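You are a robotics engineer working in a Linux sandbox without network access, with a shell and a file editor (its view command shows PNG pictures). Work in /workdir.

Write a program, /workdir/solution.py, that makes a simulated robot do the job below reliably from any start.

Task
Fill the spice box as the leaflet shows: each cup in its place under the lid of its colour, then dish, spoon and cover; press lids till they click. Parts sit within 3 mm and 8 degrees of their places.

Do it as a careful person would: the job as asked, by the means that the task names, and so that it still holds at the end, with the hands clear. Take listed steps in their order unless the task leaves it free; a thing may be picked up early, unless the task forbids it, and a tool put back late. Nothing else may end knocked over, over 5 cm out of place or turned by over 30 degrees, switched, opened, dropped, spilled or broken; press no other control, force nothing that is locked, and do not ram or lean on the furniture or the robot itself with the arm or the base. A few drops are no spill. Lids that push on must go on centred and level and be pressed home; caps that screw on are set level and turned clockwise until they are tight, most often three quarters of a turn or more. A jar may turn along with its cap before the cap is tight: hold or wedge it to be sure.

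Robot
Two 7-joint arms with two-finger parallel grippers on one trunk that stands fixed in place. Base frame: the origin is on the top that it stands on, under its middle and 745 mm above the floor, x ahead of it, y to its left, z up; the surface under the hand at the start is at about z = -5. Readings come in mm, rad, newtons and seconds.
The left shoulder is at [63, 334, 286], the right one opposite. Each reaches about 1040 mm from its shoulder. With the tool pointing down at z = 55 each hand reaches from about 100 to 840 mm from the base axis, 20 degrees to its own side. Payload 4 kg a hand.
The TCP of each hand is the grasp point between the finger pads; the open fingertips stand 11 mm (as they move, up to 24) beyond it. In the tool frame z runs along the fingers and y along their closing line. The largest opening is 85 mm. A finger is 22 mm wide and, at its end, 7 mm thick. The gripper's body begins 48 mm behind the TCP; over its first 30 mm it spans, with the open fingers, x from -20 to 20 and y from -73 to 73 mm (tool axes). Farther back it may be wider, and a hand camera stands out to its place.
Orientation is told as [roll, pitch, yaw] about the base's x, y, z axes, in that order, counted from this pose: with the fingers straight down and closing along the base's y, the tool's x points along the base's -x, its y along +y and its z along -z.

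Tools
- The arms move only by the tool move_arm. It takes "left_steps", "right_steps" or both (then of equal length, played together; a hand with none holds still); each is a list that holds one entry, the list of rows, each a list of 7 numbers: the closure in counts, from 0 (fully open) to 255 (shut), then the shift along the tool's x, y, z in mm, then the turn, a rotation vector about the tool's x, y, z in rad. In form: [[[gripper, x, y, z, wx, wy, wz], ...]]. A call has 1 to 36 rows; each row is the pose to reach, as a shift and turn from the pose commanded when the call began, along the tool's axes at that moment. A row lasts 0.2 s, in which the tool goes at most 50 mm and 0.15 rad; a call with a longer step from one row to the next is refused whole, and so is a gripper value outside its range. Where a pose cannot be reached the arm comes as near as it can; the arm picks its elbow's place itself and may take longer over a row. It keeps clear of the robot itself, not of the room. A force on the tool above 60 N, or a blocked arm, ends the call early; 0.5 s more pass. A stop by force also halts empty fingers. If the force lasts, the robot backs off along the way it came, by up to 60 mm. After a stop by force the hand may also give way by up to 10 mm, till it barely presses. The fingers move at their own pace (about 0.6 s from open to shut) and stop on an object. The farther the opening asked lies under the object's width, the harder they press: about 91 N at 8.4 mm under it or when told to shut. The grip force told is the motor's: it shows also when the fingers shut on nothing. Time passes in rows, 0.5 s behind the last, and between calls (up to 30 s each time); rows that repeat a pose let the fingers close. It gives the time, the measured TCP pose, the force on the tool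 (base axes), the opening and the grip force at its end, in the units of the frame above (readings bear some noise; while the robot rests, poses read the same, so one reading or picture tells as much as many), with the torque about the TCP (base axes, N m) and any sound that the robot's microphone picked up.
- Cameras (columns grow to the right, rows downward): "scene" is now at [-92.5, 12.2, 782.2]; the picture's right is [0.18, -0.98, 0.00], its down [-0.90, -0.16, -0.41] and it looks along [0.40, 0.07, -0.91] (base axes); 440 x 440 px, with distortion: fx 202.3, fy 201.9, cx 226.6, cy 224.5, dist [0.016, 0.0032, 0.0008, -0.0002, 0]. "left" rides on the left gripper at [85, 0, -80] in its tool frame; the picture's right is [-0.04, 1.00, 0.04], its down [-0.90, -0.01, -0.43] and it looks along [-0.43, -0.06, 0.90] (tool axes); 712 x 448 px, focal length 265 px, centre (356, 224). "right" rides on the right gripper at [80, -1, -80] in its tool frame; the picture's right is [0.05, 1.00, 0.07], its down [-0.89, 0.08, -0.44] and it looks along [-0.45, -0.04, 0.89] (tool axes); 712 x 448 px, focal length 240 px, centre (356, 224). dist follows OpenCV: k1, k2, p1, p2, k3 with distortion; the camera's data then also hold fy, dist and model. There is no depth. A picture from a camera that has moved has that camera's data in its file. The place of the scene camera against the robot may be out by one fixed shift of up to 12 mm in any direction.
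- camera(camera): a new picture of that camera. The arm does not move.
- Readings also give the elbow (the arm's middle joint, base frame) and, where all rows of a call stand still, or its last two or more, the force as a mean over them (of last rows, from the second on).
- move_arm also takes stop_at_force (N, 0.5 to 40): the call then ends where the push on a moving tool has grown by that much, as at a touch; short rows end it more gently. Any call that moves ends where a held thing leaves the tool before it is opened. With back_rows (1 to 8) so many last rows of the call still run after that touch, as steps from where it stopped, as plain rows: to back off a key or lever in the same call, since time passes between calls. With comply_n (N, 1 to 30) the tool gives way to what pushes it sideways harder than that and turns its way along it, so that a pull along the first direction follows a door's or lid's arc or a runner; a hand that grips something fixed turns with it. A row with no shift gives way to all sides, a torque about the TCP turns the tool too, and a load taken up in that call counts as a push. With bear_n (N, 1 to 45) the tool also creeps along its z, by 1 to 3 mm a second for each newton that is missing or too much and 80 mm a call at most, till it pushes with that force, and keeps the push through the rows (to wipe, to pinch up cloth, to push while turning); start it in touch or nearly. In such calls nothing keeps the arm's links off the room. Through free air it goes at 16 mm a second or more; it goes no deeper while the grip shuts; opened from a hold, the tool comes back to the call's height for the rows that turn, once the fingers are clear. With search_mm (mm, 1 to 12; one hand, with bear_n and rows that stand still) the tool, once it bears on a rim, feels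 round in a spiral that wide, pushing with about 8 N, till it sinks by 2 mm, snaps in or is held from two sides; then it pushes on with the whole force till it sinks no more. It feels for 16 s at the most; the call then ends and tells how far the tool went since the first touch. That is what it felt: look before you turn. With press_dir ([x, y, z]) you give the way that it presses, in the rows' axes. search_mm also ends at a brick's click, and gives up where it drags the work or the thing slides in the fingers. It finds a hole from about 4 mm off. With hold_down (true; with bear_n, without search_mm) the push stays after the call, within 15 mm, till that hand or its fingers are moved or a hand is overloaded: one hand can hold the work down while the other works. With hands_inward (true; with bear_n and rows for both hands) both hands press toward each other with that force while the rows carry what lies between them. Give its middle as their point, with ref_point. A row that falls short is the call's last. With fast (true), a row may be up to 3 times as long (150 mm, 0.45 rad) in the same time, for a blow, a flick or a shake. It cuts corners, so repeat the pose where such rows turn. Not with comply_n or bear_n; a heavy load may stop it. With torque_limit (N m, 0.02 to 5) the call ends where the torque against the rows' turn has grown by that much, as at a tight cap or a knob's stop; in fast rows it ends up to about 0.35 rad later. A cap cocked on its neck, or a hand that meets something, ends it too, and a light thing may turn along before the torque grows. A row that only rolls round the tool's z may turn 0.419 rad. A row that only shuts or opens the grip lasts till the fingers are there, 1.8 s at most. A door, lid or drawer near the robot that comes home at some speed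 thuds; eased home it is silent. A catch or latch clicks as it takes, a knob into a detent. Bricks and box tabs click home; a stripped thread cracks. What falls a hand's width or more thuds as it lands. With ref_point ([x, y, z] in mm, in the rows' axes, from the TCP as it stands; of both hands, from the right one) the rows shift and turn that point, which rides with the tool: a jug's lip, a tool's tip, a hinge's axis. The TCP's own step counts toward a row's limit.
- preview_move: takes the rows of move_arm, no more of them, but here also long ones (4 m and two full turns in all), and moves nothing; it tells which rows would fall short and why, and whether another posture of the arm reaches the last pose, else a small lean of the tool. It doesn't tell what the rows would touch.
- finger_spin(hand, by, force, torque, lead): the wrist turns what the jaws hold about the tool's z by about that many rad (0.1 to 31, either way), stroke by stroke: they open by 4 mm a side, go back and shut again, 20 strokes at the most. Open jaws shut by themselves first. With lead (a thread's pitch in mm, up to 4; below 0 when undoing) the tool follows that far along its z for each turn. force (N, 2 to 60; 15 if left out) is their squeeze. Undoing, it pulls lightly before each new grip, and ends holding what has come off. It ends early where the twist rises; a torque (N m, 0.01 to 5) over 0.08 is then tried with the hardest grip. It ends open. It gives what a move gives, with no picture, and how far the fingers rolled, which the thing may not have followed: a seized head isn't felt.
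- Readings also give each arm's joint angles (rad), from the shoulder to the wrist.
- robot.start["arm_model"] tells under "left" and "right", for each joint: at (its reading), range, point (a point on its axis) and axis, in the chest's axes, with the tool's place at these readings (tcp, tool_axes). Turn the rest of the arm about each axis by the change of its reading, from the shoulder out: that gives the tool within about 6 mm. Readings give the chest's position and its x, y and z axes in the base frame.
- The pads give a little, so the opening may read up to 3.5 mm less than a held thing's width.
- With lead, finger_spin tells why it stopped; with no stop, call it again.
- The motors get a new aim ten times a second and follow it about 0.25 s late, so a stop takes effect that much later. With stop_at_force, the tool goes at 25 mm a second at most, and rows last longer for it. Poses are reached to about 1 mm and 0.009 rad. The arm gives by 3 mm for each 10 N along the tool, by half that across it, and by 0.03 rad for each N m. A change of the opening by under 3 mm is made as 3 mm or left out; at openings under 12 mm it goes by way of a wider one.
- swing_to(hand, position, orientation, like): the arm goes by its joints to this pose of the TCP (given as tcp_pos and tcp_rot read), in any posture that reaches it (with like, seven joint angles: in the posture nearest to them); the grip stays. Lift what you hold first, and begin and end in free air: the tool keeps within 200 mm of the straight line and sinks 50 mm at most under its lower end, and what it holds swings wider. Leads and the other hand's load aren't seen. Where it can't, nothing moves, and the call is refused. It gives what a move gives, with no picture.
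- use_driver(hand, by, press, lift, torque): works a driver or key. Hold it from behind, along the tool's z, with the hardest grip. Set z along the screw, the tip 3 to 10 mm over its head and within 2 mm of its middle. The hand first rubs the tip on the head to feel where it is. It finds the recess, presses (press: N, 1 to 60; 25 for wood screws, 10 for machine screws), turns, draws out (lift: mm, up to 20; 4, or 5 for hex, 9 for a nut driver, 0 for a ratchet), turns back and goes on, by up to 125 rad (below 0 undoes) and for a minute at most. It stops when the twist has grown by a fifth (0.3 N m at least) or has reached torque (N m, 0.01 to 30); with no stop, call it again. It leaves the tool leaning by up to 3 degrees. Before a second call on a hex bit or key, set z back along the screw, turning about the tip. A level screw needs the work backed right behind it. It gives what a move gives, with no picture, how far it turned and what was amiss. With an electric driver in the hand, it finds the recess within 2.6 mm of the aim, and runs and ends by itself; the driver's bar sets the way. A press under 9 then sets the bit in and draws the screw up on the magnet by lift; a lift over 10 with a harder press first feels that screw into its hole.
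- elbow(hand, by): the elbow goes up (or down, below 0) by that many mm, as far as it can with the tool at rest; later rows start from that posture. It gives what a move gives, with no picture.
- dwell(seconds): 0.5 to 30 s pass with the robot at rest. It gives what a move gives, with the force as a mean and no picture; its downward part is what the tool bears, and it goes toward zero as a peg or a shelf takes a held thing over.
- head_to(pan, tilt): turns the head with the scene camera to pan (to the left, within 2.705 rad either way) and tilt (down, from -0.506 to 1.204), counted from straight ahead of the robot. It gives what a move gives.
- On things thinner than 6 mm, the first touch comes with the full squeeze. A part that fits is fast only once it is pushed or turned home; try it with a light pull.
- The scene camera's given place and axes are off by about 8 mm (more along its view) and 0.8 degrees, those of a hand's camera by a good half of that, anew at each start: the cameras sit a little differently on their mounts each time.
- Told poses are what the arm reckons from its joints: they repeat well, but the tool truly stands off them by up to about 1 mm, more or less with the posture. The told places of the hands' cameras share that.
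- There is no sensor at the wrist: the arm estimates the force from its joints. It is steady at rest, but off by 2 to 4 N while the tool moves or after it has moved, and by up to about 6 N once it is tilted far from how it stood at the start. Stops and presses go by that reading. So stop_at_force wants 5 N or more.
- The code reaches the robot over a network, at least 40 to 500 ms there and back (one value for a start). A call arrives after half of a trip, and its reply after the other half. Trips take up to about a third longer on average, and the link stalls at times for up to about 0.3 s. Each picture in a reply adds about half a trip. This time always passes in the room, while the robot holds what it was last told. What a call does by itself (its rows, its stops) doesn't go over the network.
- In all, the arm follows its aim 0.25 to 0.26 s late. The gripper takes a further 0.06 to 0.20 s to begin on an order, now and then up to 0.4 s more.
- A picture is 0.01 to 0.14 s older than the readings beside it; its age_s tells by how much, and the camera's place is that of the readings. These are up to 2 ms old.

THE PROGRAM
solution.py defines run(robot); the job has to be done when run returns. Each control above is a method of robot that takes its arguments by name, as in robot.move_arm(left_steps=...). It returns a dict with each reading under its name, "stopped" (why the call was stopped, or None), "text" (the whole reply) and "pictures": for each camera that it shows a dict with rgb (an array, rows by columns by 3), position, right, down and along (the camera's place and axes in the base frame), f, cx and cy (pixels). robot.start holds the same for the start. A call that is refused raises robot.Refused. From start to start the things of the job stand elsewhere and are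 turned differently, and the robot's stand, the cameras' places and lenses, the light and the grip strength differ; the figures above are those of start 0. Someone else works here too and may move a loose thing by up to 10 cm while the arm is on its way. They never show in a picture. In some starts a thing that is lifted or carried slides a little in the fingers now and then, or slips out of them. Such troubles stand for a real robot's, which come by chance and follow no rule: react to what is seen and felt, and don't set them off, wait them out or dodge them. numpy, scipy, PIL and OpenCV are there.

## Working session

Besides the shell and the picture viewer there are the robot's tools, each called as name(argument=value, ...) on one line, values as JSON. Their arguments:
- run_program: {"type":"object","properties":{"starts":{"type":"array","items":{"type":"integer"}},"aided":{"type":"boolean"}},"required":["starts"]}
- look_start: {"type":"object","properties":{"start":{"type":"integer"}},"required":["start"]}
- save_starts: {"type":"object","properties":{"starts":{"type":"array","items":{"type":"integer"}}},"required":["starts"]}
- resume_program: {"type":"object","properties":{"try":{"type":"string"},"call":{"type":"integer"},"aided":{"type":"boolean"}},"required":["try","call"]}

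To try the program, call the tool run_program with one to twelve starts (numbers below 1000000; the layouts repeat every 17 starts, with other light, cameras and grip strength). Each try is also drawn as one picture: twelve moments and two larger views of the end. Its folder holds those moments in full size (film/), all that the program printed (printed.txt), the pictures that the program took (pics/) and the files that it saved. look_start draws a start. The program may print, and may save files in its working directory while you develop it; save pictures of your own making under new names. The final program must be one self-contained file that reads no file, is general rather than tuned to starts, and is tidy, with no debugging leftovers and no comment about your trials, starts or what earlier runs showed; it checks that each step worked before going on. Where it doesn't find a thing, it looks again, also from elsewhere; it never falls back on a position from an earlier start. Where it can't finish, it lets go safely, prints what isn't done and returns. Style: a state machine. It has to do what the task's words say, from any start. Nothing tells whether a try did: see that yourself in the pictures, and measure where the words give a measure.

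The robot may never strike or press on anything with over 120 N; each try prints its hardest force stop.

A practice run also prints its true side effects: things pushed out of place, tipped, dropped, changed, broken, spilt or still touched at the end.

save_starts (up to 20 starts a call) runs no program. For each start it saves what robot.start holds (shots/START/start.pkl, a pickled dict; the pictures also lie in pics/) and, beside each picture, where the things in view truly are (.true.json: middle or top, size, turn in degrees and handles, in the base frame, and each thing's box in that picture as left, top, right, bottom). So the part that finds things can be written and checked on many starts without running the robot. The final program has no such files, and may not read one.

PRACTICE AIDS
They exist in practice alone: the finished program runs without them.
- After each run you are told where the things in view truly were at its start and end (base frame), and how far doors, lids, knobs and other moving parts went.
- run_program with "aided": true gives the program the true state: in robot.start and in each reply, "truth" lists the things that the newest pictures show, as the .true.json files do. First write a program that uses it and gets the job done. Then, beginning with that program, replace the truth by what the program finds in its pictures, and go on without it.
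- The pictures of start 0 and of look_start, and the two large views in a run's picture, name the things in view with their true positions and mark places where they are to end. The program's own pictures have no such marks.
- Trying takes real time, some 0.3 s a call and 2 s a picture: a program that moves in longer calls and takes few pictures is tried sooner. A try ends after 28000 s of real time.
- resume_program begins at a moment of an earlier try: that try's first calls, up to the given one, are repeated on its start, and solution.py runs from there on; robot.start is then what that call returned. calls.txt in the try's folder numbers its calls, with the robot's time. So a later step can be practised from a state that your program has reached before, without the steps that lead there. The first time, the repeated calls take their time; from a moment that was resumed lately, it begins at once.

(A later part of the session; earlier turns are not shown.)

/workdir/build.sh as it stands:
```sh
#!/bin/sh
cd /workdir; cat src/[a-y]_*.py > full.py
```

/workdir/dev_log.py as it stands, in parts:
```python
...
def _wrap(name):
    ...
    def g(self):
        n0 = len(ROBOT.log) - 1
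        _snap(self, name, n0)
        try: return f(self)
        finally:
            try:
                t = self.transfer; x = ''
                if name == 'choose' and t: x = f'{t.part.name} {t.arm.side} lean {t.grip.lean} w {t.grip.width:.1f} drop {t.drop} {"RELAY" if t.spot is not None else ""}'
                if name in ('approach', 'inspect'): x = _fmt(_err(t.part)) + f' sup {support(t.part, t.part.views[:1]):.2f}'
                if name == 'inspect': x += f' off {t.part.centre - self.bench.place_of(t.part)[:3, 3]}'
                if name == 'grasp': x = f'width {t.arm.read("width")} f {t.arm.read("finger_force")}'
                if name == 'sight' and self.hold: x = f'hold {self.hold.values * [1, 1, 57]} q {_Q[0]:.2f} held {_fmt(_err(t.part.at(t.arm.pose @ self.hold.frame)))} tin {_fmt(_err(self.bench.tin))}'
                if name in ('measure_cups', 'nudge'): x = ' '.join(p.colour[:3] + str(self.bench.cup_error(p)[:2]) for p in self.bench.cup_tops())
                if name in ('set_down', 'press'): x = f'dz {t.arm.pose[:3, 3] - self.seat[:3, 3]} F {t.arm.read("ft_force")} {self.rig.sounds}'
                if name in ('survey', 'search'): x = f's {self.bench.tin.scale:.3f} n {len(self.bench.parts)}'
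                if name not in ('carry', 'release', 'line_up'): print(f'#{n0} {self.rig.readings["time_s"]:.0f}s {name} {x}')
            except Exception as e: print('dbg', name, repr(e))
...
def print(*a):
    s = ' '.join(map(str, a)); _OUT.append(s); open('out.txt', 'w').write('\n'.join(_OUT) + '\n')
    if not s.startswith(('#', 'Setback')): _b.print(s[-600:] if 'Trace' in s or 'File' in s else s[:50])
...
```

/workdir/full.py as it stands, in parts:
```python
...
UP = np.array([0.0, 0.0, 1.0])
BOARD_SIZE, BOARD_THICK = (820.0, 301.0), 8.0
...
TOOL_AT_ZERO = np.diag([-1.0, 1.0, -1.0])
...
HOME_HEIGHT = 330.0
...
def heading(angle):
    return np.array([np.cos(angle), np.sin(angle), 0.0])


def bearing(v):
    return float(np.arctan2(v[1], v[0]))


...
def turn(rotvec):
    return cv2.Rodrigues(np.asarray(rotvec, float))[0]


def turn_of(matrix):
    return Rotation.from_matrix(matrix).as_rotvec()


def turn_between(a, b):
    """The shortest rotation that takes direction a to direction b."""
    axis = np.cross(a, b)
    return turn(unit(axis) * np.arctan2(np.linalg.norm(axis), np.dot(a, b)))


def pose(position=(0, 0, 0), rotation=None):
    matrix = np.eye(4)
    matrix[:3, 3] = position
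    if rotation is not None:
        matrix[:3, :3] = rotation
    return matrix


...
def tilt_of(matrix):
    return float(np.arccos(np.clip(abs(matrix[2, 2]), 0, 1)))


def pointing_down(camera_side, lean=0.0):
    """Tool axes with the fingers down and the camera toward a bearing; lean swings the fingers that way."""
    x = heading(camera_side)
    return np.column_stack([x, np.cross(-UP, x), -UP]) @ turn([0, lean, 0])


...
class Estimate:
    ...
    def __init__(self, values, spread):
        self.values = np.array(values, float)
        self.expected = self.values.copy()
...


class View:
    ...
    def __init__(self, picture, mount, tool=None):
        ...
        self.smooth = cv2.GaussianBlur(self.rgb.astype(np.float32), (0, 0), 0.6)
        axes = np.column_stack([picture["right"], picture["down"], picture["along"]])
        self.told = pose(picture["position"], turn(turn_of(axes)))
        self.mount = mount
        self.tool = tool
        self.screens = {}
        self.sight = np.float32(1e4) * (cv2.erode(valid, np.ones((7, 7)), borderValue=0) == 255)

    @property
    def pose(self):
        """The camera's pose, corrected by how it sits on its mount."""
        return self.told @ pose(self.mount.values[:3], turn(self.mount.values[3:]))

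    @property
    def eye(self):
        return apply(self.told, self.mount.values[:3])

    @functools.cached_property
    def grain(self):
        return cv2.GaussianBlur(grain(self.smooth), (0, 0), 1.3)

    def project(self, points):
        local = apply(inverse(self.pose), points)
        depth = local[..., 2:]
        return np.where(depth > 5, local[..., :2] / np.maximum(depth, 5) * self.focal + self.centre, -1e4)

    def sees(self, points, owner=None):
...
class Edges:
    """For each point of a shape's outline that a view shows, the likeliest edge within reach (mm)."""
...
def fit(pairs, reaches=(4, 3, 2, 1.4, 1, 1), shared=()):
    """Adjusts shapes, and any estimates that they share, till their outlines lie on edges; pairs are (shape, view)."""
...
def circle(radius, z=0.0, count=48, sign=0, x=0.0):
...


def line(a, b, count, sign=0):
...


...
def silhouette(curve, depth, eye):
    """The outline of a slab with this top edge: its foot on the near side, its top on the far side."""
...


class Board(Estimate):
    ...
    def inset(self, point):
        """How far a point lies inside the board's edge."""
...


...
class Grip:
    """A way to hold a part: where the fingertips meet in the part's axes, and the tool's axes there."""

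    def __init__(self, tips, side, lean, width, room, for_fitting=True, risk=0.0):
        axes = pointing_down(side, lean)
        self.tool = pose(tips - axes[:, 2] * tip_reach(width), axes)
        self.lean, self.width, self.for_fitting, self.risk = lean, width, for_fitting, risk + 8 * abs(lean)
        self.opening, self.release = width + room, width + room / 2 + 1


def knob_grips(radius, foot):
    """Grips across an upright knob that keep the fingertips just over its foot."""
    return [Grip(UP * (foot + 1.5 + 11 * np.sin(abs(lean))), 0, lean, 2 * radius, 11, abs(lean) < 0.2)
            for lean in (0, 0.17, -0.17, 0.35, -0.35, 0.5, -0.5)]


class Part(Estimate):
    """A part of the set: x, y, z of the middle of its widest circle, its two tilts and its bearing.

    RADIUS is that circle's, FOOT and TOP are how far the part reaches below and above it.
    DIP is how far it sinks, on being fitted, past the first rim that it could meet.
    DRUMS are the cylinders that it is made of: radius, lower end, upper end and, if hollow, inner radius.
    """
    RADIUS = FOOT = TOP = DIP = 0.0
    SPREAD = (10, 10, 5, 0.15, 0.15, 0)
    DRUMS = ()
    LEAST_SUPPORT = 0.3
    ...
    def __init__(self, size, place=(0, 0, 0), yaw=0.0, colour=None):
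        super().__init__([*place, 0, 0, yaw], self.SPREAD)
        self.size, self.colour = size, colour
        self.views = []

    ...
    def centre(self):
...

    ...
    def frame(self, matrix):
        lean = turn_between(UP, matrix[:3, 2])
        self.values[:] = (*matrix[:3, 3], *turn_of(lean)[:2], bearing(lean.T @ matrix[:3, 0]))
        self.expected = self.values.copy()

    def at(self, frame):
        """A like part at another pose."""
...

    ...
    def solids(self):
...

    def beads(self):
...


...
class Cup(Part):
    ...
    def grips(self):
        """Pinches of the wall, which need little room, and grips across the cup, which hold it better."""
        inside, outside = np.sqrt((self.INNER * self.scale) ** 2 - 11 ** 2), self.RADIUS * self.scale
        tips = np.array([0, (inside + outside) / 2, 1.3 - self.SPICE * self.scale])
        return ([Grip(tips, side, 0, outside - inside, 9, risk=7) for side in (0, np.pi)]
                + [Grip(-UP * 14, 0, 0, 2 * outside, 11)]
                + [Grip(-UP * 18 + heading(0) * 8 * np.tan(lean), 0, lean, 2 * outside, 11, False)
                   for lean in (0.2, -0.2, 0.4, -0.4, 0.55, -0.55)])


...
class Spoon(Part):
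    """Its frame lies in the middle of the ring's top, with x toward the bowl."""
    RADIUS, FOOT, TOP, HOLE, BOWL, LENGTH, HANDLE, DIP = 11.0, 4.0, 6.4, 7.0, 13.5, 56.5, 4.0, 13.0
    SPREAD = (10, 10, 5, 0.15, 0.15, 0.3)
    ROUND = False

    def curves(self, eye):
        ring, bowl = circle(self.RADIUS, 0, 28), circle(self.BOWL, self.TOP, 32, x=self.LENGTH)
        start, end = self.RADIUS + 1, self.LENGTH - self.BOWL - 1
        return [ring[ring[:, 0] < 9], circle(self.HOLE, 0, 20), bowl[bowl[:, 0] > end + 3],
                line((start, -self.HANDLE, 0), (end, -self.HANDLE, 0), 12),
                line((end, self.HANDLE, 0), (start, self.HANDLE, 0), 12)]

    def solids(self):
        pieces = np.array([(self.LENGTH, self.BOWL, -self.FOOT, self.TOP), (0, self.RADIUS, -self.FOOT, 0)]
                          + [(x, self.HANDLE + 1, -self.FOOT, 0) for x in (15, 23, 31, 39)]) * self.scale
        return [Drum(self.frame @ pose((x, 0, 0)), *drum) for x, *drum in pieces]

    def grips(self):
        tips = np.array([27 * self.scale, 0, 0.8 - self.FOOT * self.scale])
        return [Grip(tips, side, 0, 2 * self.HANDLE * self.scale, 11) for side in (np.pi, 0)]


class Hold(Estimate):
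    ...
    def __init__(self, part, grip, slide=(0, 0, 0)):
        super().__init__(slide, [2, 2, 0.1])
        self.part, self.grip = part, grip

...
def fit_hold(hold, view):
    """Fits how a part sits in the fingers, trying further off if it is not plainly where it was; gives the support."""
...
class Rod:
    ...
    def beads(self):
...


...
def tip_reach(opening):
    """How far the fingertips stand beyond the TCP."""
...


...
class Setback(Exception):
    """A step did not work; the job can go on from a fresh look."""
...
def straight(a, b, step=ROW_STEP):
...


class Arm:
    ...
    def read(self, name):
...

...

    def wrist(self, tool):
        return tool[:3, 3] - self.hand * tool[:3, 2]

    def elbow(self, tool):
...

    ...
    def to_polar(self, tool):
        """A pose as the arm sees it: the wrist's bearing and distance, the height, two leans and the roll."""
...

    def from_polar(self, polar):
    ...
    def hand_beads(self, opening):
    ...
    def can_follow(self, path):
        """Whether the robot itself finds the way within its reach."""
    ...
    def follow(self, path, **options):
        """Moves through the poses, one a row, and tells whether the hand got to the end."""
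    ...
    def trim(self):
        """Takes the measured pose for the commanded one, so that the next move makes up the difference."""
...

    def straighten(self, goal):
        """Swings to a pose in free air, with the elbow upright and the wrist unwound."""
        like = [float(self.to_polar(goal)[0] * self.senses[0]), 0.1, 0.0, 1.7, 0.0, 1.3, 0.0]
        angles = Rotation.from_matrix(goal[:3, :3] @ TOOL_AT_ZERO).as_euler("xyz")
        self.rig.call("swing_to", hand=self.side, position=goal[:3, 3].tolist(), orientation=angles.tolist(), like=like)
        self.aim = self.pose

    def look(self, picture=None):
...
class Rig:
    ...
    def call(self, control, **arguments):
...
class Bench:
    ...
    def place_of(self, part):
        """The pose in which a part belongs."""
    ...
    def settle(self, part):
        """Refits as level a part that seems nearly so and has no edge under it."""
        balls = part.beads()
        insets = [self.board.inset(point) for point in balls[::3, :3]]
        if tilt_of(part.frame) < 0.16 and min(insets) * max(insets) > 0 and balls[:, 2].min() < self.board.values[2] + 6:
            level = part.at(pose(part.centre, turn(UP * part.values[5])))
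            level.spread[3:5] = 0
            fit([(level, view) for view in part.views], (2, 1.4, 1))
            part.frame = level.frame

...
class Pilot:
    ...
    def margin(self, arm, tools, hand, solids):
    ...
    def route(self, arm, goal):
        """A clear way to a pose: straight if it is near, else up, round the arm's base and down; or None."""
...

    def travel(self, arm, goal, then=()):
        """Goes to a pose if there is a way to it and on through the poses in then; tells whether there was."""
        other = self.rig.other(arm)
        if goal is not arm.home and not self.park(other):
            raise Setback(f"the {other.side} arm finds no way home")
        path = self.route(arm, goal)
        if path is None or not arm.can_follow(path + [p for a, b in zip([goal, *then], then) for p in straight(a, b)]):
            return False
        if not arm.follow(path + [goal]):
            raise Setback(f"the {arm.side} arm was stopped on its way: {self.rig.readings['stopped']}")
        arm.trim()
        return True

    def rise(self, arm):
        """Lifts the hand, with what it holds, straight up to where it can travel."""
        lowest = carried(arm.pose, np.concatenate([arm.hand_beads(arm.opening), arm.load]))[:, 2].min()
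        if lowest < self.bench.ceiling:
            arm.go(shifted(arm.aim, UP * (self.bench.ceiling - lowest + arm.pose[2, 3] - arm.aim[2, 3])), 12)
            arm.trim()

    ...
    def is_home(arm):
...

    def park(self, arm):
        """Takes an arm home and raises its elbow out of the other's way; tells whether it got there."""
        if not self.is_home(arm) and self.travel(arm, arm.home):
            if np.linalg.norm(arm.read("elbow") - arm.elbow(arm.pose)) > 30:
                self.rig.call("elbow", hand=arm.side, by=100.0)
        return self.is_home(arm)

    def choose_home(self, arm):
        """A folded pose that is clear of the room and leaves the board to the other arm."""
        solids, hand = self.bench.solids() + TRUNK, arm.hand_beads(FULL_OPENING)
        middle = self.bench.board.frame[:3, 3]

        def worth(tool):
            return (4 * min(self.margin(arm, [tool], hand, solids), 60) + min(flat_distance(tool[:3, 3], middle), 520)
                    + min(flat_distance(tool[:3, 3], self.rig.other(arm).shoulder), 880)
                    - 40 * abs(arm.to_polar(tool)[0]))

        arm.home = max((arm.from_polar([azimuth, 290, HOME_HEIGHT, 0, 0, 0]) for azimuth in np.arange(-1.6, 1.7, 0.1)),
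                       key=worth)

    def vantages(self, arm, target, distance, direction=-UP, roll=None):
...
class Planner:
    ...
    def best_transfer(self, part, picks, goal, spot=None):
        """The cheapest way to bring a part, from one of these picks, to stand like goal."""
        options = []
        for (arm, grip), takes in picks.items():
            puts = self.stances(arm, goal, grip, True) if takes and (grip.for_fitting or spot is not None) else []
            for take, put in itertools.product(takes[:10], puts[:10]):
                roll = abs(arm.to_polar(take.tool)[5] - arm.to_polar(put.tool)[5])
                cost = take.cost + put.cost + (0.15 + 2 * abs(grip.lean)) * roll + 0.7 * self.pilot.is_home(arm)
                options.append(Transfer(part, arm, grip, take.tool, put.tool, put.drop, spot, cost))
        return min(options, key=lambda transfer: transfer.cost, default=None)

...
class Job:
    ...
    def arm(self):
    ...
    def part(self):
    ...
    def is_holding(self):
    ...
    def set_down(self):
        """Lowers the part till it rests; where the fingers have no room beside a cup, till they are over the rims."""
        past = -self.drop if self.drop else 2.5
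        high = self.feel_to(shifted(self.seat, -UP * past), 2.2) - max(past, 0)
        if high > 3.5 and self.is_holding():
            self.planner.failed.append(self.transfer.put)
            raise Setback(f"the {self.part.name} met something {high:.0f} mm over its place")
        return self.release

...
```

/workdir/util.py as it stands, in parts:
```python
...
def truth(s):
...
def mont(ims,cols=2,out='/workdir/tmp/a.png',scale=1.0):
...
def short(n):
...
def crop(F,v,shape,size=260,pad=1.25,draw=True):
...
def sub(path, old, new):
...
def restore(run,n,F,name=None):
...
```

View /workdir/tmp/a.png

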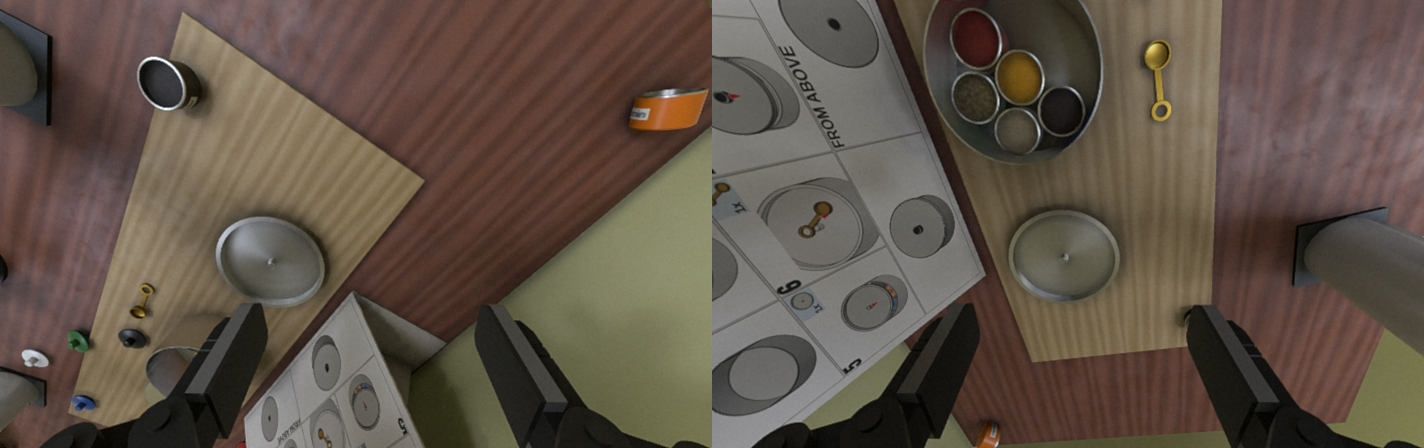

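```bash
cd /workdir && python - <<'E'
from util import *
import full as F
np.set_printoptions(precision=1)
job,b,view,L=restore('018_start3',397,F,'sight')
v=view(397); h=job.hold; ims=[crop(F,v,h,420,draw=False),crop(F,v,h,420)]
F.fit_hold(h,v); ims.append(crop(F,v,h,420)); print(h.values, v.truth['spoon'], b.size.values)
mont(ims,3)
for s in range(0,12):
    T={short(k):t for k,t in truth(s).items()}
    if 'spoon' in T: print(T['spoon']['size'],np.array(T['spoon']['size'])/T['tin']['size'][0]*162, end='; ')
E
grep -n "tilt_of\|values\[5\]\|spread\[" src/*.py | cut -c1-170
```

```text
[ 1.7 -2.9  0. ] {'name': 'brass spice spoon', 'centre': [357.0, -291.0, 103.0], 'size': [87.0, 29.0, 11.0], 'yaw': -143.0, 'tilt': 0, 'foot_top_z': [97.0, 108.0]} [1.1]
[76.0, 25.0, 10.0] [81.5 26.8 10.7]; [86.0, 29.0, 11.0] [80.5 27.2 10.3]; [81.0, 27.0, 10.0] [81. 27. 10.]; [87.0, 29.0, 11.0] [81.5 27.2 10.3]; [77.0, 26.0, 10.0] [81.  27.4 10.5]; [87.0, 29.0, 11.0] [80.5 26.8 10.2]; [78.0, 26.0, 10.0] [81.5 27.2 10.5]; [87.0, 29.0, 11.0] [81.  27.  10.2]; [82.0, 27.0, 11.0] [81.  26.7 10.9]; [78.0, 26.0, 10.0] [81.5 27.2 10.5]; [85.0, 28.0, 11.0] [80.5 26.5 10.4]; [76.0, 25.0, 10.0] [81.  26.6 10.7]; src/b_geom.py:64:def tilt_of(matrix):
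src/c_vision.py:156:        pull = np.concatenate([(b.expected - b.values)[free[b]] / b.spread[free[b]] for b in blocks])
src/c_vision.py:165:                    block.values[i] += 1e-3 * block.spread[i]
src/c_vision.py:167:                    block.values[i] -= 1e-3 * block.spread[i]
src/c_vision.py:176:            block.values[free[block]] += step[columns[block]] * block.spread[free[block]]
src/d_shapes.py:47:        return apply(self.frame, points * [self.values[4] / 300, self.values[5] / 800, 1])
src/d_shapes.py:147:        return pose(self.values[:3], turn([*self.values[3:5], 0]) @ turn(UP * self.values[5]))
src/e_find.py:41:                        board.values[5] + by * longer) for by in (-44, -22, 0, 22, 44)]
src/e_find.py:96:    yaws = np.arange(0, 2 * np.pi, np.pi / 20) if part.spread[5] else np.zeros(1)
src/e_find.py:146:    trial.spread[2:5] = 0
src/h_bench.py:87:        askew = tilt_of(part.frame) if part.ROUND else angle_between(part.frame, place)
src/h_bench.py:166:        if tilt_of(part.frame) < 0.16 and min(insets) * max(insets) > 0 and balls[:, 2].min() < self.board.values[2] + 6:
src/h_bench.py:167:            level = part.at(pose(part.centre, turn(UP * part.values[5])))
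src/h_bench.py:168:            level.spread[3:5] = 0
src/h_bench.py:214:            hint.spread[2:5] = 0.1, 0, 0
src/j_plan.py:80:                spots.append(pose(point + UP * part.FOOT * part.scale, turn(UP * part.values[5])))
src/k_job.py:287:        part.frame = pose([*part.centre[:2], bench.place_of(part)[2, 3]], turn(UP * part.values[5]))
```

View /workdir/tmp/a.png

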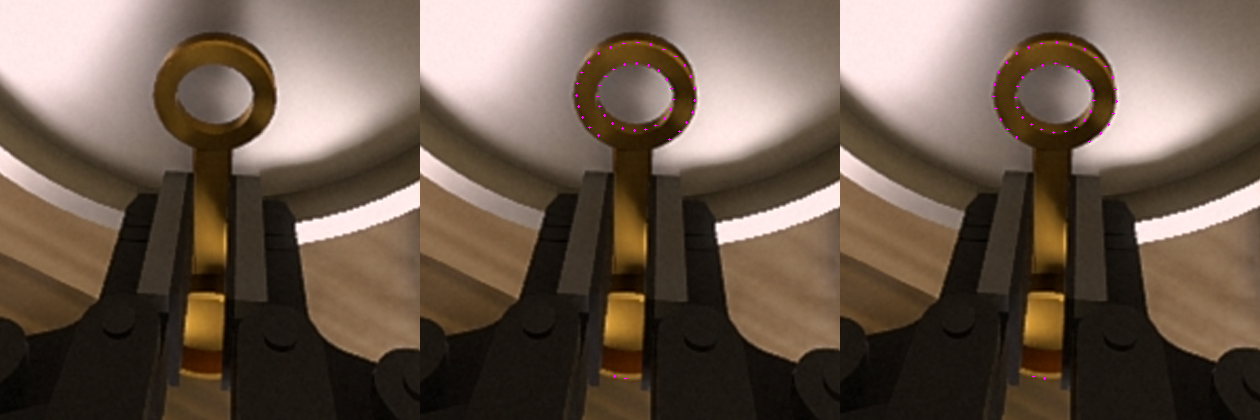

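```bash
cd /workdir && python - <<'E'
from util import sub
# geometry
sub('src/b_geom.py','''    return float(np.arccos(np.clip(abs(matrix[2, 2]), 0, 1)))
''','''    return float(np.arccos(np.clip(matrix[2, 2], -1, 1)))


def levelled(matrix, height):
    """The pose stood upright at a height."""
    return pose([*matrix[:2, 3], height], turn_between(matrix[:3, 2], UP) @ matrix[:3, :3])
''')
# shapes
sub('src/d_shapes.py','''    def __init__(self, tips, side, lean, width, room, for_fitting=True, risk=0.0):
        axes = pointing_down(side, lean)
        self.tool = pose(tips - axes[:, 2] * tip_reach(width), axes)
        self.lean, self.width, self.for_fitting, self.risk = lean, width, for_fitting, risk + 8 * abs(lean)
''','''    def __init__(self, tips, axes, width, room, for_fitting=True, risk=0.0):
        self.tool = pose(tips - axes[:, 2] * tip_reach(width), axes)
        self.width, self.for_fitting, self.risk = width, for_fitting, risk
''')
sub('src/d_shapes.py','''    return [Grip(UP * (foot + 1.5 + 11 * np.sin(abs(lean))), 0, lean, 2 * radius, 11, abs(lean) < 0.2)
            for lean in (0, 0.17, -0.17, 0.35, -0.35, 0.5, -0.5)]
''','''    return [Grip(UP * (foot + 1.5 + 11 * np.sin(abs(lean))), pointing_down(0, lean), 2 * radius, 11, abs(lean) < 0.2,
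                 8 * abs(lean)) for lean in (0, 0.17, -0.17, 0.35, -0.35, 0.5, -0.5)]
''')
sub('src/d_shapes.py','''    """A part of the set: x, y, z of the middle of its widest circle, its two tilts and its bearing.
''','''    """A part of the set: x, y, z of the middle of its widest circle, and its turn since its frame was last set.
''')
sub('src/d_shapes.py','''        super().__init__([*place, 0, 0, yaw], self.SPREAD)
        self.size, self.colour = size, colour
''','''        super().__init__([*place, 0, 0, 0], self.SPREAD)
        self.size, self.colour, self.axes = size, colour, turn(UP * yaw)
''')
sub('src/d_shapes.py','''        return pose(self.values[:3], turn([*self.values[3:5], 0]) @ turn(UP * self.values[5]))
''','''        return pose(self.values[:3], turn(self.values[3:]) @ self.axes)
''')
sub('src/d_shapes.py','''        lean = turn_between(UP, matrix[:3, 2])
        self.values[:] = (*matrix[:3, 3], *turn_of(lean)[:2], bearing(lean.T @ matrix[:3, 0]))
        self.expected = self.values.copy()
''','''        self.values[:], self.axes = (*matrix[:3, 3], 0, 0, 0), matrix[:3, :3].copy()
        self.expected = self.values.copy()
        self.spread[5] = 0.2 if self.is_toppled else self.SPREAD[5]

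    @property
    def is_toppled(self):
        return tilt_of(self.axes) > 0.8
''')
sub('src/d_shapes.py','''        return ([Grip(tips, side, 0, outside - inside, 9, risk=7) for side in (0, np.pi)]
                + [Grip(-UP * 14, 0, 0, 2 * outside, 11)]
                + [Grip(-UP * 18 + heading(0) * 8 * np.tan(lean), 0, lean, 2 * outside, 11, False)
                   for lean in (0.2, -0.2, 0.4, -0.4, 0.55, -0.55)])
''','''        return ([Grip(tips, pointing_down(side), outside - inside, 9, risk=7) for side in (0, np.pi)]
                + [Grip(-UP * 14, pointing_down(0), 2 * outside, 11)]
                + [Grip(np.array([8 * np.tan(lean), 0, -18]), pointing_down(0, lean), 2 * outside, 11, False,
                        8 * abs(lean)) for lean in (0.2, -0.2, 0.4, -0.4, 0.55, -0.55)])
''')
sub('src/d_shapes.py','''        return [ring[ring[:, 0] < 9], circle(self.HOLE, 0, 20), bowl[bowl[:, 0] > end + 3],
                line((start, -self.HANDLE, 0), (end, -self.HANDLE, 0), 12),
                line((end, self.HANDLE, 0), (start, self.HANDLE, 0), 12)]
''','''        flat = np.concatenate([ring[ring[:, 0] < 9], circle(self.HOLE, 0, 20) * [1, 1, 1, -1, -1, -1, 1],
                               line((start, -self.HANDLE, 0), (end, -self.HANDLE, 0), 12),
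                               line((end, self.HANDLE, 0), (start, self.HANDLE, 0), 12)])
        return [silhouette(flat, self.FOOT, eye), bowl[bowl[:, 0] > end + 3]]
''')
sub('src/d_shapes.py','''        tips = np.array([27 * self.scale, 0, 0.8 - self.FOOT * self.scale])
        return [Grip(tips, side, 0, 2 * self.HANDLE * self.scale, 11) for side in (np.pi, 0)]
''','''        """Grips across the handle; the canted ones are for getting it away from a tall neighbour."""
        tips = np.array([27 * self.scale, 0, 0.8 - self.FOOT * self.scale])
        return [Grip(tips + UP * 5 * abs(cant), turn([cant, 0, 0]) @ pointing_down(side), 2 * self.HANDLE * self.scale, 11,
                     not cant, 8 * abs(cant)) for side in (np.pi, 0) for cant in (0, 0.1, -0.1, 0.25, -0.25)]
''')
sub('src/e_find.py','''np.arange(0, 2 * np.pi, np.pi / 20) if part.spread[5] else np.zeros(1)''','''np.zeros(1) if part.ROUND else np.arange(0, 2 * np.pi, np.pi / 20)''')
sub('src/h_bench.py','''        """Refits as level a part that seems nearly so and has no edge under it."""
        balls = part.beads()
        insets = [self.board.inset(point) for point in balls[::3, :3]]
        if tilt_of(part.frame) < 0.16 and min(insets) * max(insets) > 0 and balls[:, 2].min() < self.board.values[2] + 6:
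            level = part.at(pose(part.centre, turn(UP * part.values[5])))
            level.spread[3:5] = 0
''','''        """Refits a part as standing flat on the board or the top, if it seems to and has no edge under it."""
        insets = [self.board.inset(point) for point in part.beads()[::3, :3]]
        height = self.board.values[2] - BOARD_THICK * (insets[0] < 0) + part.FOOT * part.scale
        if tilt_of(part.frame) < 0.16 and min(insets) * max(insets) > 0 and abs(part.centre[2] - height) < 3.5:
            level = part.at(levelled(part.frame, height))
            level.spread[2:5] = 0.1, 0, 0
''')
sub('src/j_plan.py','''                spots.append(pose(point + UP * part.FOOT * part.scale, turn(UP * part.values[5])))
''','''                spots.append(pose(point + UP * part.FOOT * part.scale, levelled(part.frame, 0)[:3, :3]))
''')
sub('src/j_plan.py','''                cost = take.cost + put.cost + (0.15 + 2 * abs(grip.lean)) * roll + 0.7 * self.pilot.is_home(arm)
''','''                cost = take.cost + put.cost + (0.15 + 2 * np.hypot(*put.tool[:2, 2])) * roll + 0.7 * self.pilot.is_home(arm)
''')
sub('src/k_job.py','''pose([*part.centre[:2], bench.place_of(part)[2, 3]], turn(UP * part.values[5]))''','''levelled(part.frame, bench.place_of(part)[2, 3])''')
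sub('src/k_job.py','''if high > 3.5 and self.is_holding()''','''if high > 6 and self.is_holding()''')
# posture
sub('src/g_arm.py','''    def wrist(self, tool):
''','''    @property
    def twist(self):
        """How far the first and the third joint have crept round against each other."""
        return abs(self.read("joint angles")[2])

    def folded(self, azimuth):
        """A pose in which the upper arm stands about upright."""
        return self.from_polar([azimuth, 290, HOME_HEIGHT, 0, 0, 0])

    def wrist(self, tool):
''')
sub('src/g_arm.py','''    def straighten(self, goal):
        """Swings to a pose in free air, with the elbow upright and the wrist unwound."""
        like = [float(self.to_polar(goal)[0] * self.senses[0]), 0.1, 0.0, 1.7, 0.0, 1.3, 0.0]
        angles = Rotation.from_matrix(goal[:3, :3] @ TOOL_AT_ZERO).as_euler("xyz")
        self.rig.call("swing_to", hand=self.side, position=goal[:3, 3].tolist(), orientation=angles.tolist(), like=like)
        self.aim = self.pose
''','''    def straighten(self):
        """In a folded pose: raises the elbow and takes the twist out of the joints, while the hand stays."""
        if np.linalg.norm(self.read("elbow") - self.elbow(self.pose)) > 30:
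            self.rig.call("elbow", hand=self.side, by=100.0)
        if self.twist > 0.5:
            like = [float(self.to_polar(self.aim)[0] * self.senses[0]), 0.0, 0.0, 1.8, 0.0, 1.3, 0.0]
            angles = Rotation.from_matrix(self.aim[:3, :3] @ TOOL_AT_ZERO).as_euler("xyz").tolist()
            self.rig.call("swing_to", hand=self.side, position=self.aim[:3, 3].tolist(), orientation=angles, like=like)
            self.trim()
''')
s=open('src/i_pilot.py').read()
a=s.index('    def travel('); b=s.index('    def rise(')
s=s[:a]+'''    def move(self, arm, goal, then=()):
        """Goes to a pose if there is a way to it and on through the poses in then; tells whether it got there."""
        path = self.route(arm, goal)
        if path is None or not arm.can_follow(path + [p for a, b in zip([goal, *then], then) for p in straight(a, b)]):
            return False
        arrived = arm.follow(path + [goal])
        if self.rig.readings["stopped"]:
            raise Setback(f"the {arm.side} arm was stopped on its way: {self.rig.readings['stopped']}")
        arm.trim()
        return arrived

    def untwist(self, arm):
        """Folds an arm, where it is or else at home, and straightens its joints; tells whether it could."""
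        here = arm.folded(arm.to_polar(arm.aim)[0])
        clear = self.margin(arm, [here], arm.hand_beads(arm.opening), self.solids(arm, other_at_home=False)) > 50
        folded = (clear and self.move(arm, here)) or self.move(arm, arm.home)
        if folded:
            arm.straighten()
        return folded

    def travel(self, arm, goal, then=()):
        """Like move, with the other arm sent home first, and untwisting where the joints near their ends."""
        other = self.rig.other(arm)
        if not self.park(other):
            raise Setback(f"the {other.side} arm finds no way home")
        if arm.twist > 1.3 and not len(arm.load):
            self.untwist(arm)
        return self.move(arm, goal, then) or (arm.twist > 0.5 and self.untwist(arm) and self.move(arm, goal, then))

'''+s[b:]
a=s.index('    def park('); b=s.index('    def choose_home(')
s=s[:a]+'''    def park(self, arm):
        """Takes an arm home, with its elbow out of the other's way; tells whether it got there."""
        if not self.is_home(arm) and (self.move(arm, arm.home) or (self.untwist(arm) and self.move(arm, arm.home))):
            arm.straighten()
        return self.is_home(arm)

'''+s[b:]
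open('src/i_pilot.py','w').write(s)
sub('src/i_pilot.py','''        arm.home = max((arm.from_polar([azimuth, 290, HOME_HEIGHT, 0, 0, 0]) for azimuth in np.arange(-1.6, 1.7, 0.1)),
                       key=worth)
''','''        arm.home = max(map(arm.folded, np.arange(-1.6, 1.7, 0.1)), key=worth)
''')
E
sh build.sh && cat full.py dev_log.py > solution.py && python t15.py 013_start4 014_start0 2>&1 | tail -22 | cut -c1-200; python - <<'E'
from util import *
import full as F
np.set_printoptions(precision=2)
job,b,view,L=restore('018_start3',397,F,'sight')
v=view(397); h=job.hold
print(F.fit_hold(h,v),h.values)
E
```

```text
Traceback (most recent call last):
  File "/workdir/t15.py", line 21, in <module>
    tr=job.planner.plan(b.parts[n]); pl+=' -' if not tr else f' {tr.arm.side[0]}{"R" if tr.spot is not None else ""}{tr.grip.lean or ""}'
                                                                                                                     ^^^^^^^^^^^^
AttributeError: 'Grip' object has no attribute 'lean'
0.7962391489916217 [ 1.48 -2.7   0.03]
```

```bash
cd /workdir && sed -i 's/{tr.grip.lean or ""}/{round(tr.grip.risk,1) or ""}/' t15.py && sed -i 's/lean {t.grip.lean}/risk {t.grip.risk:.1f}/' dev_log.py && python - <<'E'
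from util import *
import full as F
np.set_printoptions(precision=2)
job,b,view,L=restore('018_start3',397,F,'sight')
v=view(397); h=job.hold
F.fit_hold(h,v); ims=[crop(F,v,h,560,1.05)]
h.values[:]=0,1,0; ims.append(crop(F,v,h,560,1.05))
job,b,view,L=restore('018_start3',390,F,'grasp')
v=view(390); sp=b.parts['spoon']; sp.views=[v]; print(sp.centre,b.board.values); b.settle(sp); print(sp.centre, v.truth['spoon']); ims.append(crop(F,v,sp,560,1.05))
mont(ims,3)
E
```

```text
[ 257.46 -334.72   10.14] [ 364.86 -279.99    4.87    0.12  307.17  850.56]
[ 257.97 -334.73    9.14] {'name': 'brass spice spoon', 'centre': [258.0, -304.0, 10.0], 'size': [87.0, 29.0, 11.0], 'yaw': 89.0, 'tilt': 0, 'foot_top_z': [5.0, 16.0]}
```

View /workdir/tmp/a.png

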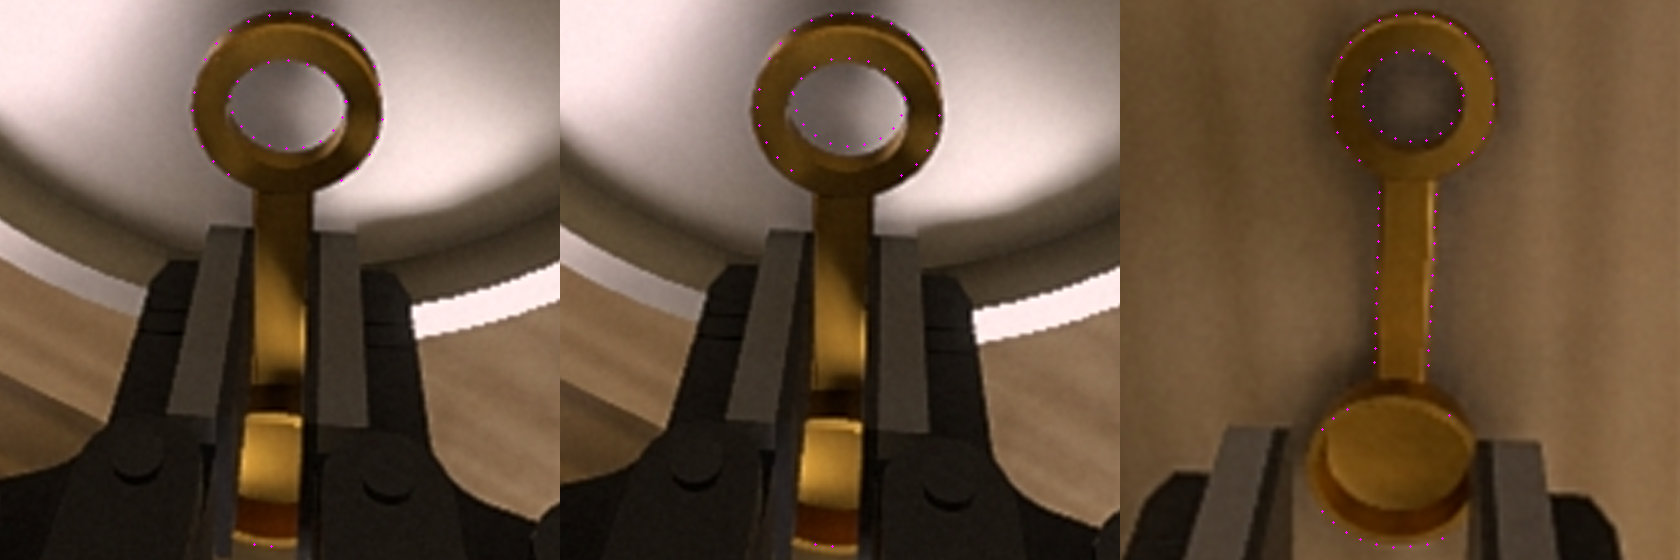

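```bash
cd /workdir && python - <<'E'
from util import *
sub('src/d_shapes.py','''bowl[bowl[:, 0] > end + 3]]''','''silhouette(bowl[bowl[:, 0] > end + 3], self.TOP + self.FOOT, eye)]''')
import os; os.system('sh build.sh')
import full as F
np.set_printoptions(precision=2)
job,b,view,L=restore('018_start3',397,F,'sight')
vh=view(397); h=job.hold
job,b,view,L=restore('018_start3',390,F,'grasp')
v=view(390); sp=b.parts['spoon']
def ev():
    h.values[:]=0,1,0; h.spread[1:]=0; F.fit([(h,vh)],(2,1,.7,.5))
    sp.views=[v]; b.settle(sp)
    return F.Edges(h,vh,.4).support+F.Edges(sp,v,.4).support
S=F.Spoon
for it in range(2):
  for k,vals in (('RADIUS',np.arange(10.8,12.3,.2)),('HOLE',np.arange(6.8,8.1,.2)),('LENGTH',np.arange(53,58,.5)),('FOOT',np.arange(2,5,.5)),('TOP',np.arange(4,9,.5)),('BOWL',np.arange(12.5,14.1,.25))):
    r=[]
    for x in vals: setattr(S,k,x); r.append(ev())
    setattr(S,k,vals[np.argmax(r)]); 
    if it: print(k,round(getattr(S,k),2),np.array(r))
ev(); print(h.values)
mont([crop(F,vh,h,460,1.05),crop(F,v,sp,460,1.05)])
E
```

```text
RADIUS 11.6 [1.05 1.1  1.12 1.18 1.2  1.17 1.1  1.02]
HOLE 7.4 [1.05 1.15 1.2  1.21 1.14 1.06 1.01]
LENGTH 55.0 [1.18 1.2  1.2  1.2  1.21 1.18 1.16 1.16 1.15 1.15]
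FOOT 3.5 [1.07 1.11 1.16 1.21 1.19 1.17]
TOP 6.5 [1.18 1.19 1.19 1.19 1.19 1.21 1.19 1.17 1.17 1.14]
BOWL 14.0 [1.19 1.2  1.2  1.2  1.2  1.2  1.21]
[-0.71  1.    0.  ]
```

```bash
cd /workdir && python - <<'E'
from util import *
sub('src/d_shapes.py','11.0, 4.0, 6.4, 7.0, 13.5, 56.5, 4.0, 13.0','11.5, 3.6, 6.6, 7.5, 13.6, 55.7, 4.0, 13.0')
sub('src/d_shapes.py','[2, 2, 0.1]','[2, 1, 0.1]')
E
sh build.sh && cat full.py dev_log.py > solution.py && python t15.py 013_start4 014_start0 2>&1 | tail -22 | cut -c1-200
```

```text
013_start4 [297. 799.] 28 13 [0.5 0.6 0.8]  yellow lid [-0.6  1.6  2.1] red lid [-0.9  1.8  2.6] blue lid [-0.7  1.1  2.9] |  r l r lR1.6 lR1.6 r l
014_start0 [307. 842.] 25 13 [0.3 0.6 0.5]  |  rR1.6 l r l r l rR1.6
```

run_program(starts=[1,2,14,15], aided=true)

```text
start 1: the program ran to its end; ended at 265 s after 114 calls; force stops 0; side effects: none; picture: runs/019_start1/film.png
truly, at the start (base frame, mm): spice tin middle [367.0, 121.0, 45.0], turned 98.0 degrees; yellow turmeric cup middle [264.0, 229.0, 26.0], turned 17.0 degrees; red chilli cup middle [436.0, 537.0, 23.0], turned 80.0 degrees; green coriander cup middle [170.0, 340.0, 18.0], turned -148.0 degrees; white ginger cup middle [240.0, 292.0, 26.0], turned 173.0 degrees; blue mustard cup middle [343.0, 462.0, 26.0], turned 60.0 degrees; orange cumin cup middle [123.0, 443.0, 18.0], turned -56.0 degrees; black pepper cup middle [525.0, 493.0, 24.0], turned -54.0 degrees; inner dish middle [398.0, 327.0, 16.0], turned 101.0 degrees; brass spice spoon middle [227.0, 131.0, 13.0], turned -96.0 degrees; yellow cup lid middle [236.0, -28.0, 18.0], turned 14.0 degrees; red cup lid middle [503.0, -234.0, 17.0], turned -124.0 degrees; green cup lid middle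 [401.0, -231.0, 18.0], turned -114.0 degrees; white cup lid middle [203.0, -194.0, 18.0], turned -175.0 degrees; blue cup lid middle [319.0, -283.0, 15.0], turned 82.0 degrees; orange cup lid middle [143.0, -3.0, 11.0], turned -54.0 degrees
truly, at the end (base frame, mm): spice tin middle [367.0, 121.0, 45.0], turned 98.0 degrees; yellow turmeric cup middle [367.0, 121.0, 30.0], turned -36.0 degrees; red chilli cup middle [400.0, 77.0, 30.0], turned 2.0 degrees; green coriander cup middle [170.0, 340.0, 18.0], turned -149.0 degrees; white ginger cup middle [240.0, 292.0, 26.0], turned 173.0 degrees; blue mustard cup middle [343.0, 462.0, 26.0], turned 60.0 degrees; black pepper cup middle [525.0, 493.0, 24.0], turned -54.0 degrees; inner dish middle [398.0, 327.0, 16.0], turned 101.0 degrees; brass spice spoon middle [227.0, 131.0, 13.0], turned -96.0 degrees; yellow cup lid middle [236.0, -28.0, 18.0], turned 14.0 degrees; red cup lid middle [503.0, -234.0, 17.0], turned -124.0 degrees; green cup lid middle [401.0, -231.0, 18.0], turned -114.0 degrees; white cup lid middle [203.0, -194.0, 18.0], turned -175.0 degrees; blue cup lid middle [319.0, -283.0, 15.0], turned 82.0 degrees; orange cup lid middle [143.0, -3.0, 11.0], turned -54.0 degrees; black cup lid middle [120.0, -126.0, 11.0], turned -117.0 degrees
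Not fitted: green cup, white cup, blue cup, orange

start 2: the program ran to its end; ended at 664 s after 313 calls; force stops 0; side effects: none; picture: runs/019_start2/film.png
truly, at the start (base frame, mm): spice tin middle [351.0, -11.0, 37.0], turned -89.0 degrees; yellow turmeric cup middle [11.0, 182.0, 11.0], turned -143.0 degrees; red chilli cup middle [351.0, 394.0, 19.0], turned -18.0 degrees; green coriander cup middle [254.0, 256.0, 19.0], turned -119.0 degrees; white ginger cup middle [217.0, 71.0, 19.0], turned 43.0 degrees; blue mustard cup middle [305.0, 316.0, 19.0], turned -179.0 degrees; orange cumin cup middle [475.0, 337.0, 19.0], turned 13.0 degrees; black pepper cup middle [255.0, 137.0, 19.0], turned -144.0 degrees; inner dish middle [394.0, 172.0, 11.0], turned 79.0 degrees; brass spice spoon middle [221.0, -4.0, 7.0], turned 80.0 degrees; yellow cup lid middle [200.0, -247.0, 12.0], turned -177.0 degrees; red cup lid middle [553.0, -325.0, 4.0], turned -138.0 degrees; green cup lid middle [224.0, -370.0, 12.0], turned 86.0 degrees; white cup lid middle [333.0, -354.0, 12.0], turned 128.0 degrees; blue cup lid middle [242.0, -103.0, 12.0], turned 42.0 degrees; orange cup lid middle [114.0, -139.0, 4.0], turned 152.0 degrees
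truly, at the end (base frame, mm): spice tin middle [351.0, -11.0, 37.0], turned -89.0 degrees; yellow turmeric cup middle [351.0, -11.0, 23.0], turned 124.0 degrees; green coriander cup middle [403.0, -7.0, 23.0], turned -158.0 degrees; white ginger cup middle [373.0, 36.0, 23.0], turned 24.0 degrees; blue mustard cup middle [322.0, 32.0, 23.0], turned 125.0 degrees; orange cumin cup middle [299.0, -15.0, 23.0], turned 7.0 degrees; black pepper cup middle [328.0, -58.0, 23.0], turned -153.0 degrees; inner dish middle [394.0, 172.0, 11.0], turned 79.0 degrees; brass spice spoon middle [221.0, -4.0, 7.0], turned 80.0 degrees; yellow cup lid middle [351.0, -11.0, 45.0], turned -160.0 degrees; red cup lid middle [381.0, -53.0, 45.0], turned -108.0 degrees; green cup lid middle [403.0, -7.0, 45.0], turned 131.0 degrees; white cup lid middle [373.0, 36.0, 45.0], turned 180.0 degrees; blue cup lid middle [322.0, 32.0, 45.0], turned -27.0 degrees; orange cup lid middle [299.0, -15.0, 45.0], turned 173.0 degrees; black cup lid middle [71.0, -231.0, 4.0], turned -175.0 degrees
Not fitted: black lid, dish, spoon, cover.

start 14: the program ran to its end; ended at 665 s after 334 calls; force stops 0; side effects: none; picture: runs/019_start14/film.png
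truly, at the start (base frame, mm): spice tin middle [366.0, -289.0, 40.0], turned -91.0 degrees; yellow turmeric cup middle [88.0, -96.0, 14.0], turned -74.0 degrees; red chilli cup middle [214.0, -38.0, 21.0], turned -107.0 degrees; green coriander cup middle [135.0, 53.0, 19.0], turned -40.0 degrees; white ginger cup middle [344.0, 44.0, 21.0], turned 176.0 degrees; blue mustard cup middle [206.0, -217.0, 21.0], turned -35.0 degrees; orange cumin cup middle [278.0, 101.0, 21.0], turned -84.0 degrees; black pepper cup middle [410.0, 71.0, 21.0], turned 44.0 degrees; inner dish middle [349.0, -95.0, 12.0], turned 49.0 degrees; brass spice spoon middle [206.0, -295.0, 9.0], turned 155.0 degrees; yellow cup lid middle [441.0, -679.0, 14.0], turned 166.0 degrees; red cup lid middle [314.0, -669.0, 14.0], turned -159.0 degrees; green cup lid middle [208.0, -496.0, 14.0], turned 44.0 degrees; white cup lid middle [215.0, -369.0, 14.0], turned 82.0 degrees; blue cup lid middle [218.0, -611.0, 14.0], turned 140.0 degrees; orange cup lid middle [368.0, -701.0, 14.0], turned 138.0 degrees
truly, at the end (base frame, mm): spice tin middle [367.0, -289.0, 40.0], turned -91.0 degrees; red chilli cup middle [405.0, -329.0, 25.0], turned 144.0 degrees; green coriander cup middle [419.0, -277.0, 25.0], turned -121.0 degrees; white ginger cup middle [382.0, -238.0, 25.0], turned 18.0 degrees; blue mustard cup middle [329.0, -249.0, 25.0], turned -29.0 degrees; orange cumin cup middle [314.0, -302.0, 25.0], turned -141.0 degrees; black pepper cup middle [352.0, -341.0, 25.0], turned 63.0 degrees; inner dish middle [367.0, -289.0, 69.0], turned 18.0 degrees; brass spice spoon middle [206.0, -295.0, 9.0], turned 155.0 degrees; yellow cup lid middle [366.0, -289.0, 48.0], turned -141.0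 degrees; red cup lid middle [405.0, -329.0, 48.0], turned -151.0 degrees; green cup lid middle [419.0, -277.0, 48.0], turned 107.0 degrees; white cup lid middle [382.0, -238.0, 48.0], turned 88.0 degrees; spice tin cover middle [386.0, -500.0, 19.0], turned 11.0 degrees; spice box board middle [320.0, -305.0, 0.0], turned -87.0 degrees; spice box leaflet middle [582.0, -205.0, 129.0], turned -87.0 degrees
(part, [grip for grip in part.grips() if grip.for_fitting]))
  File "solution.py", line 1607, in to_place
    return self.best_transfer(part, picks, part.at(self.bench.place_of(part)))
                                                   ~~~~~~~~~~~~~~~~~~~^^^^^^
  File "solution.py", line 1231, in place_of
    return pose(self.parts[below].centre + UP * rise * part.scale, turn(UP * self.bearings.get(part.name, 0.0)))
                                                                        ~~~^~~~~~~~~~~~~~~~~~~~~~~~~~~~~~~~~~~
TypeError: unsupported operand type(s) for *: 'float' and 'NoneType'

start 15: the program ran to its end; ended at 789 s after 410 calls; force stops 0; side effects: none; picture: runs/019_start15/film.png
truly, at the start (base frame, mm): spice tin middle [397.0, -206.0, 44.0], turned -80.0 degrees; yellow turmeric cup middle [127.0, 9.0, 17.0], turned 71.0 degrees; red chilli cup middle [338.0, 230.0, 22.0], turned 104.0 degrees; green coriander cup middle [103.0, -92.0, 17.0], turned 173.0 degrees; white ginger cup middle [239.0, -114.0, 25.0], turned 81.0 degrees; blue mustard cup middle [234.0, -19.0, 25.0], turned 68.0 degrees; orange cumin cup middle [291.0, 113.0, 25.0], turned -101.0 degrees; black pepper cup middle [491.0, 202.0, 23.0], turned -32.0 degrees; inner dish middle [393.0, -4.0, 16.0], turned -67.0 degrees; brass spice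 spoon middle [239.0, -209.0, 12.0], turned 93.0 degrees; yellow cup lid middle [239.0, -291.0, 18.0], turned 160.0 degrees; red cup lid middle [478.0, -583.0, 18.0], turned 108.0 degrees; green cup lid middle [330.0, -569.0, 18.0], turned 59.0 degrees; blue cup lid middle [264.0, -370.0, 18.0], turned -11.0 degrees; orange cup lid middle [403.0, -558.0, 18.0], turned 158.0 degrees; black cup lid middle [186.0, -410.0, 14.0], turned -18.0 degrees
truly, at the end (base frame, mm): spice tin middle [397.0, -206.0, 44.0], turned -79.0 degrees; inner dish middle [397.0, -206.0, 75.0], turned -91.0 degrees; brass spice spoon middle [373.0, -224.0, 75.0], turned -144.0 degrees; spice tin cover middle [397.0, -206.0, 89.0], turned -117.0 degrees; yellow towel middle [68.0, -895.0, 20.0], its own corners [[98.0, -1002.0, 0.0], [144.0, -944.0, 14.0], [6.0, -773.0, 0.0], [103.0, -967.0, 42.0]], 18% lying open
The spice box is filled and closed.
```

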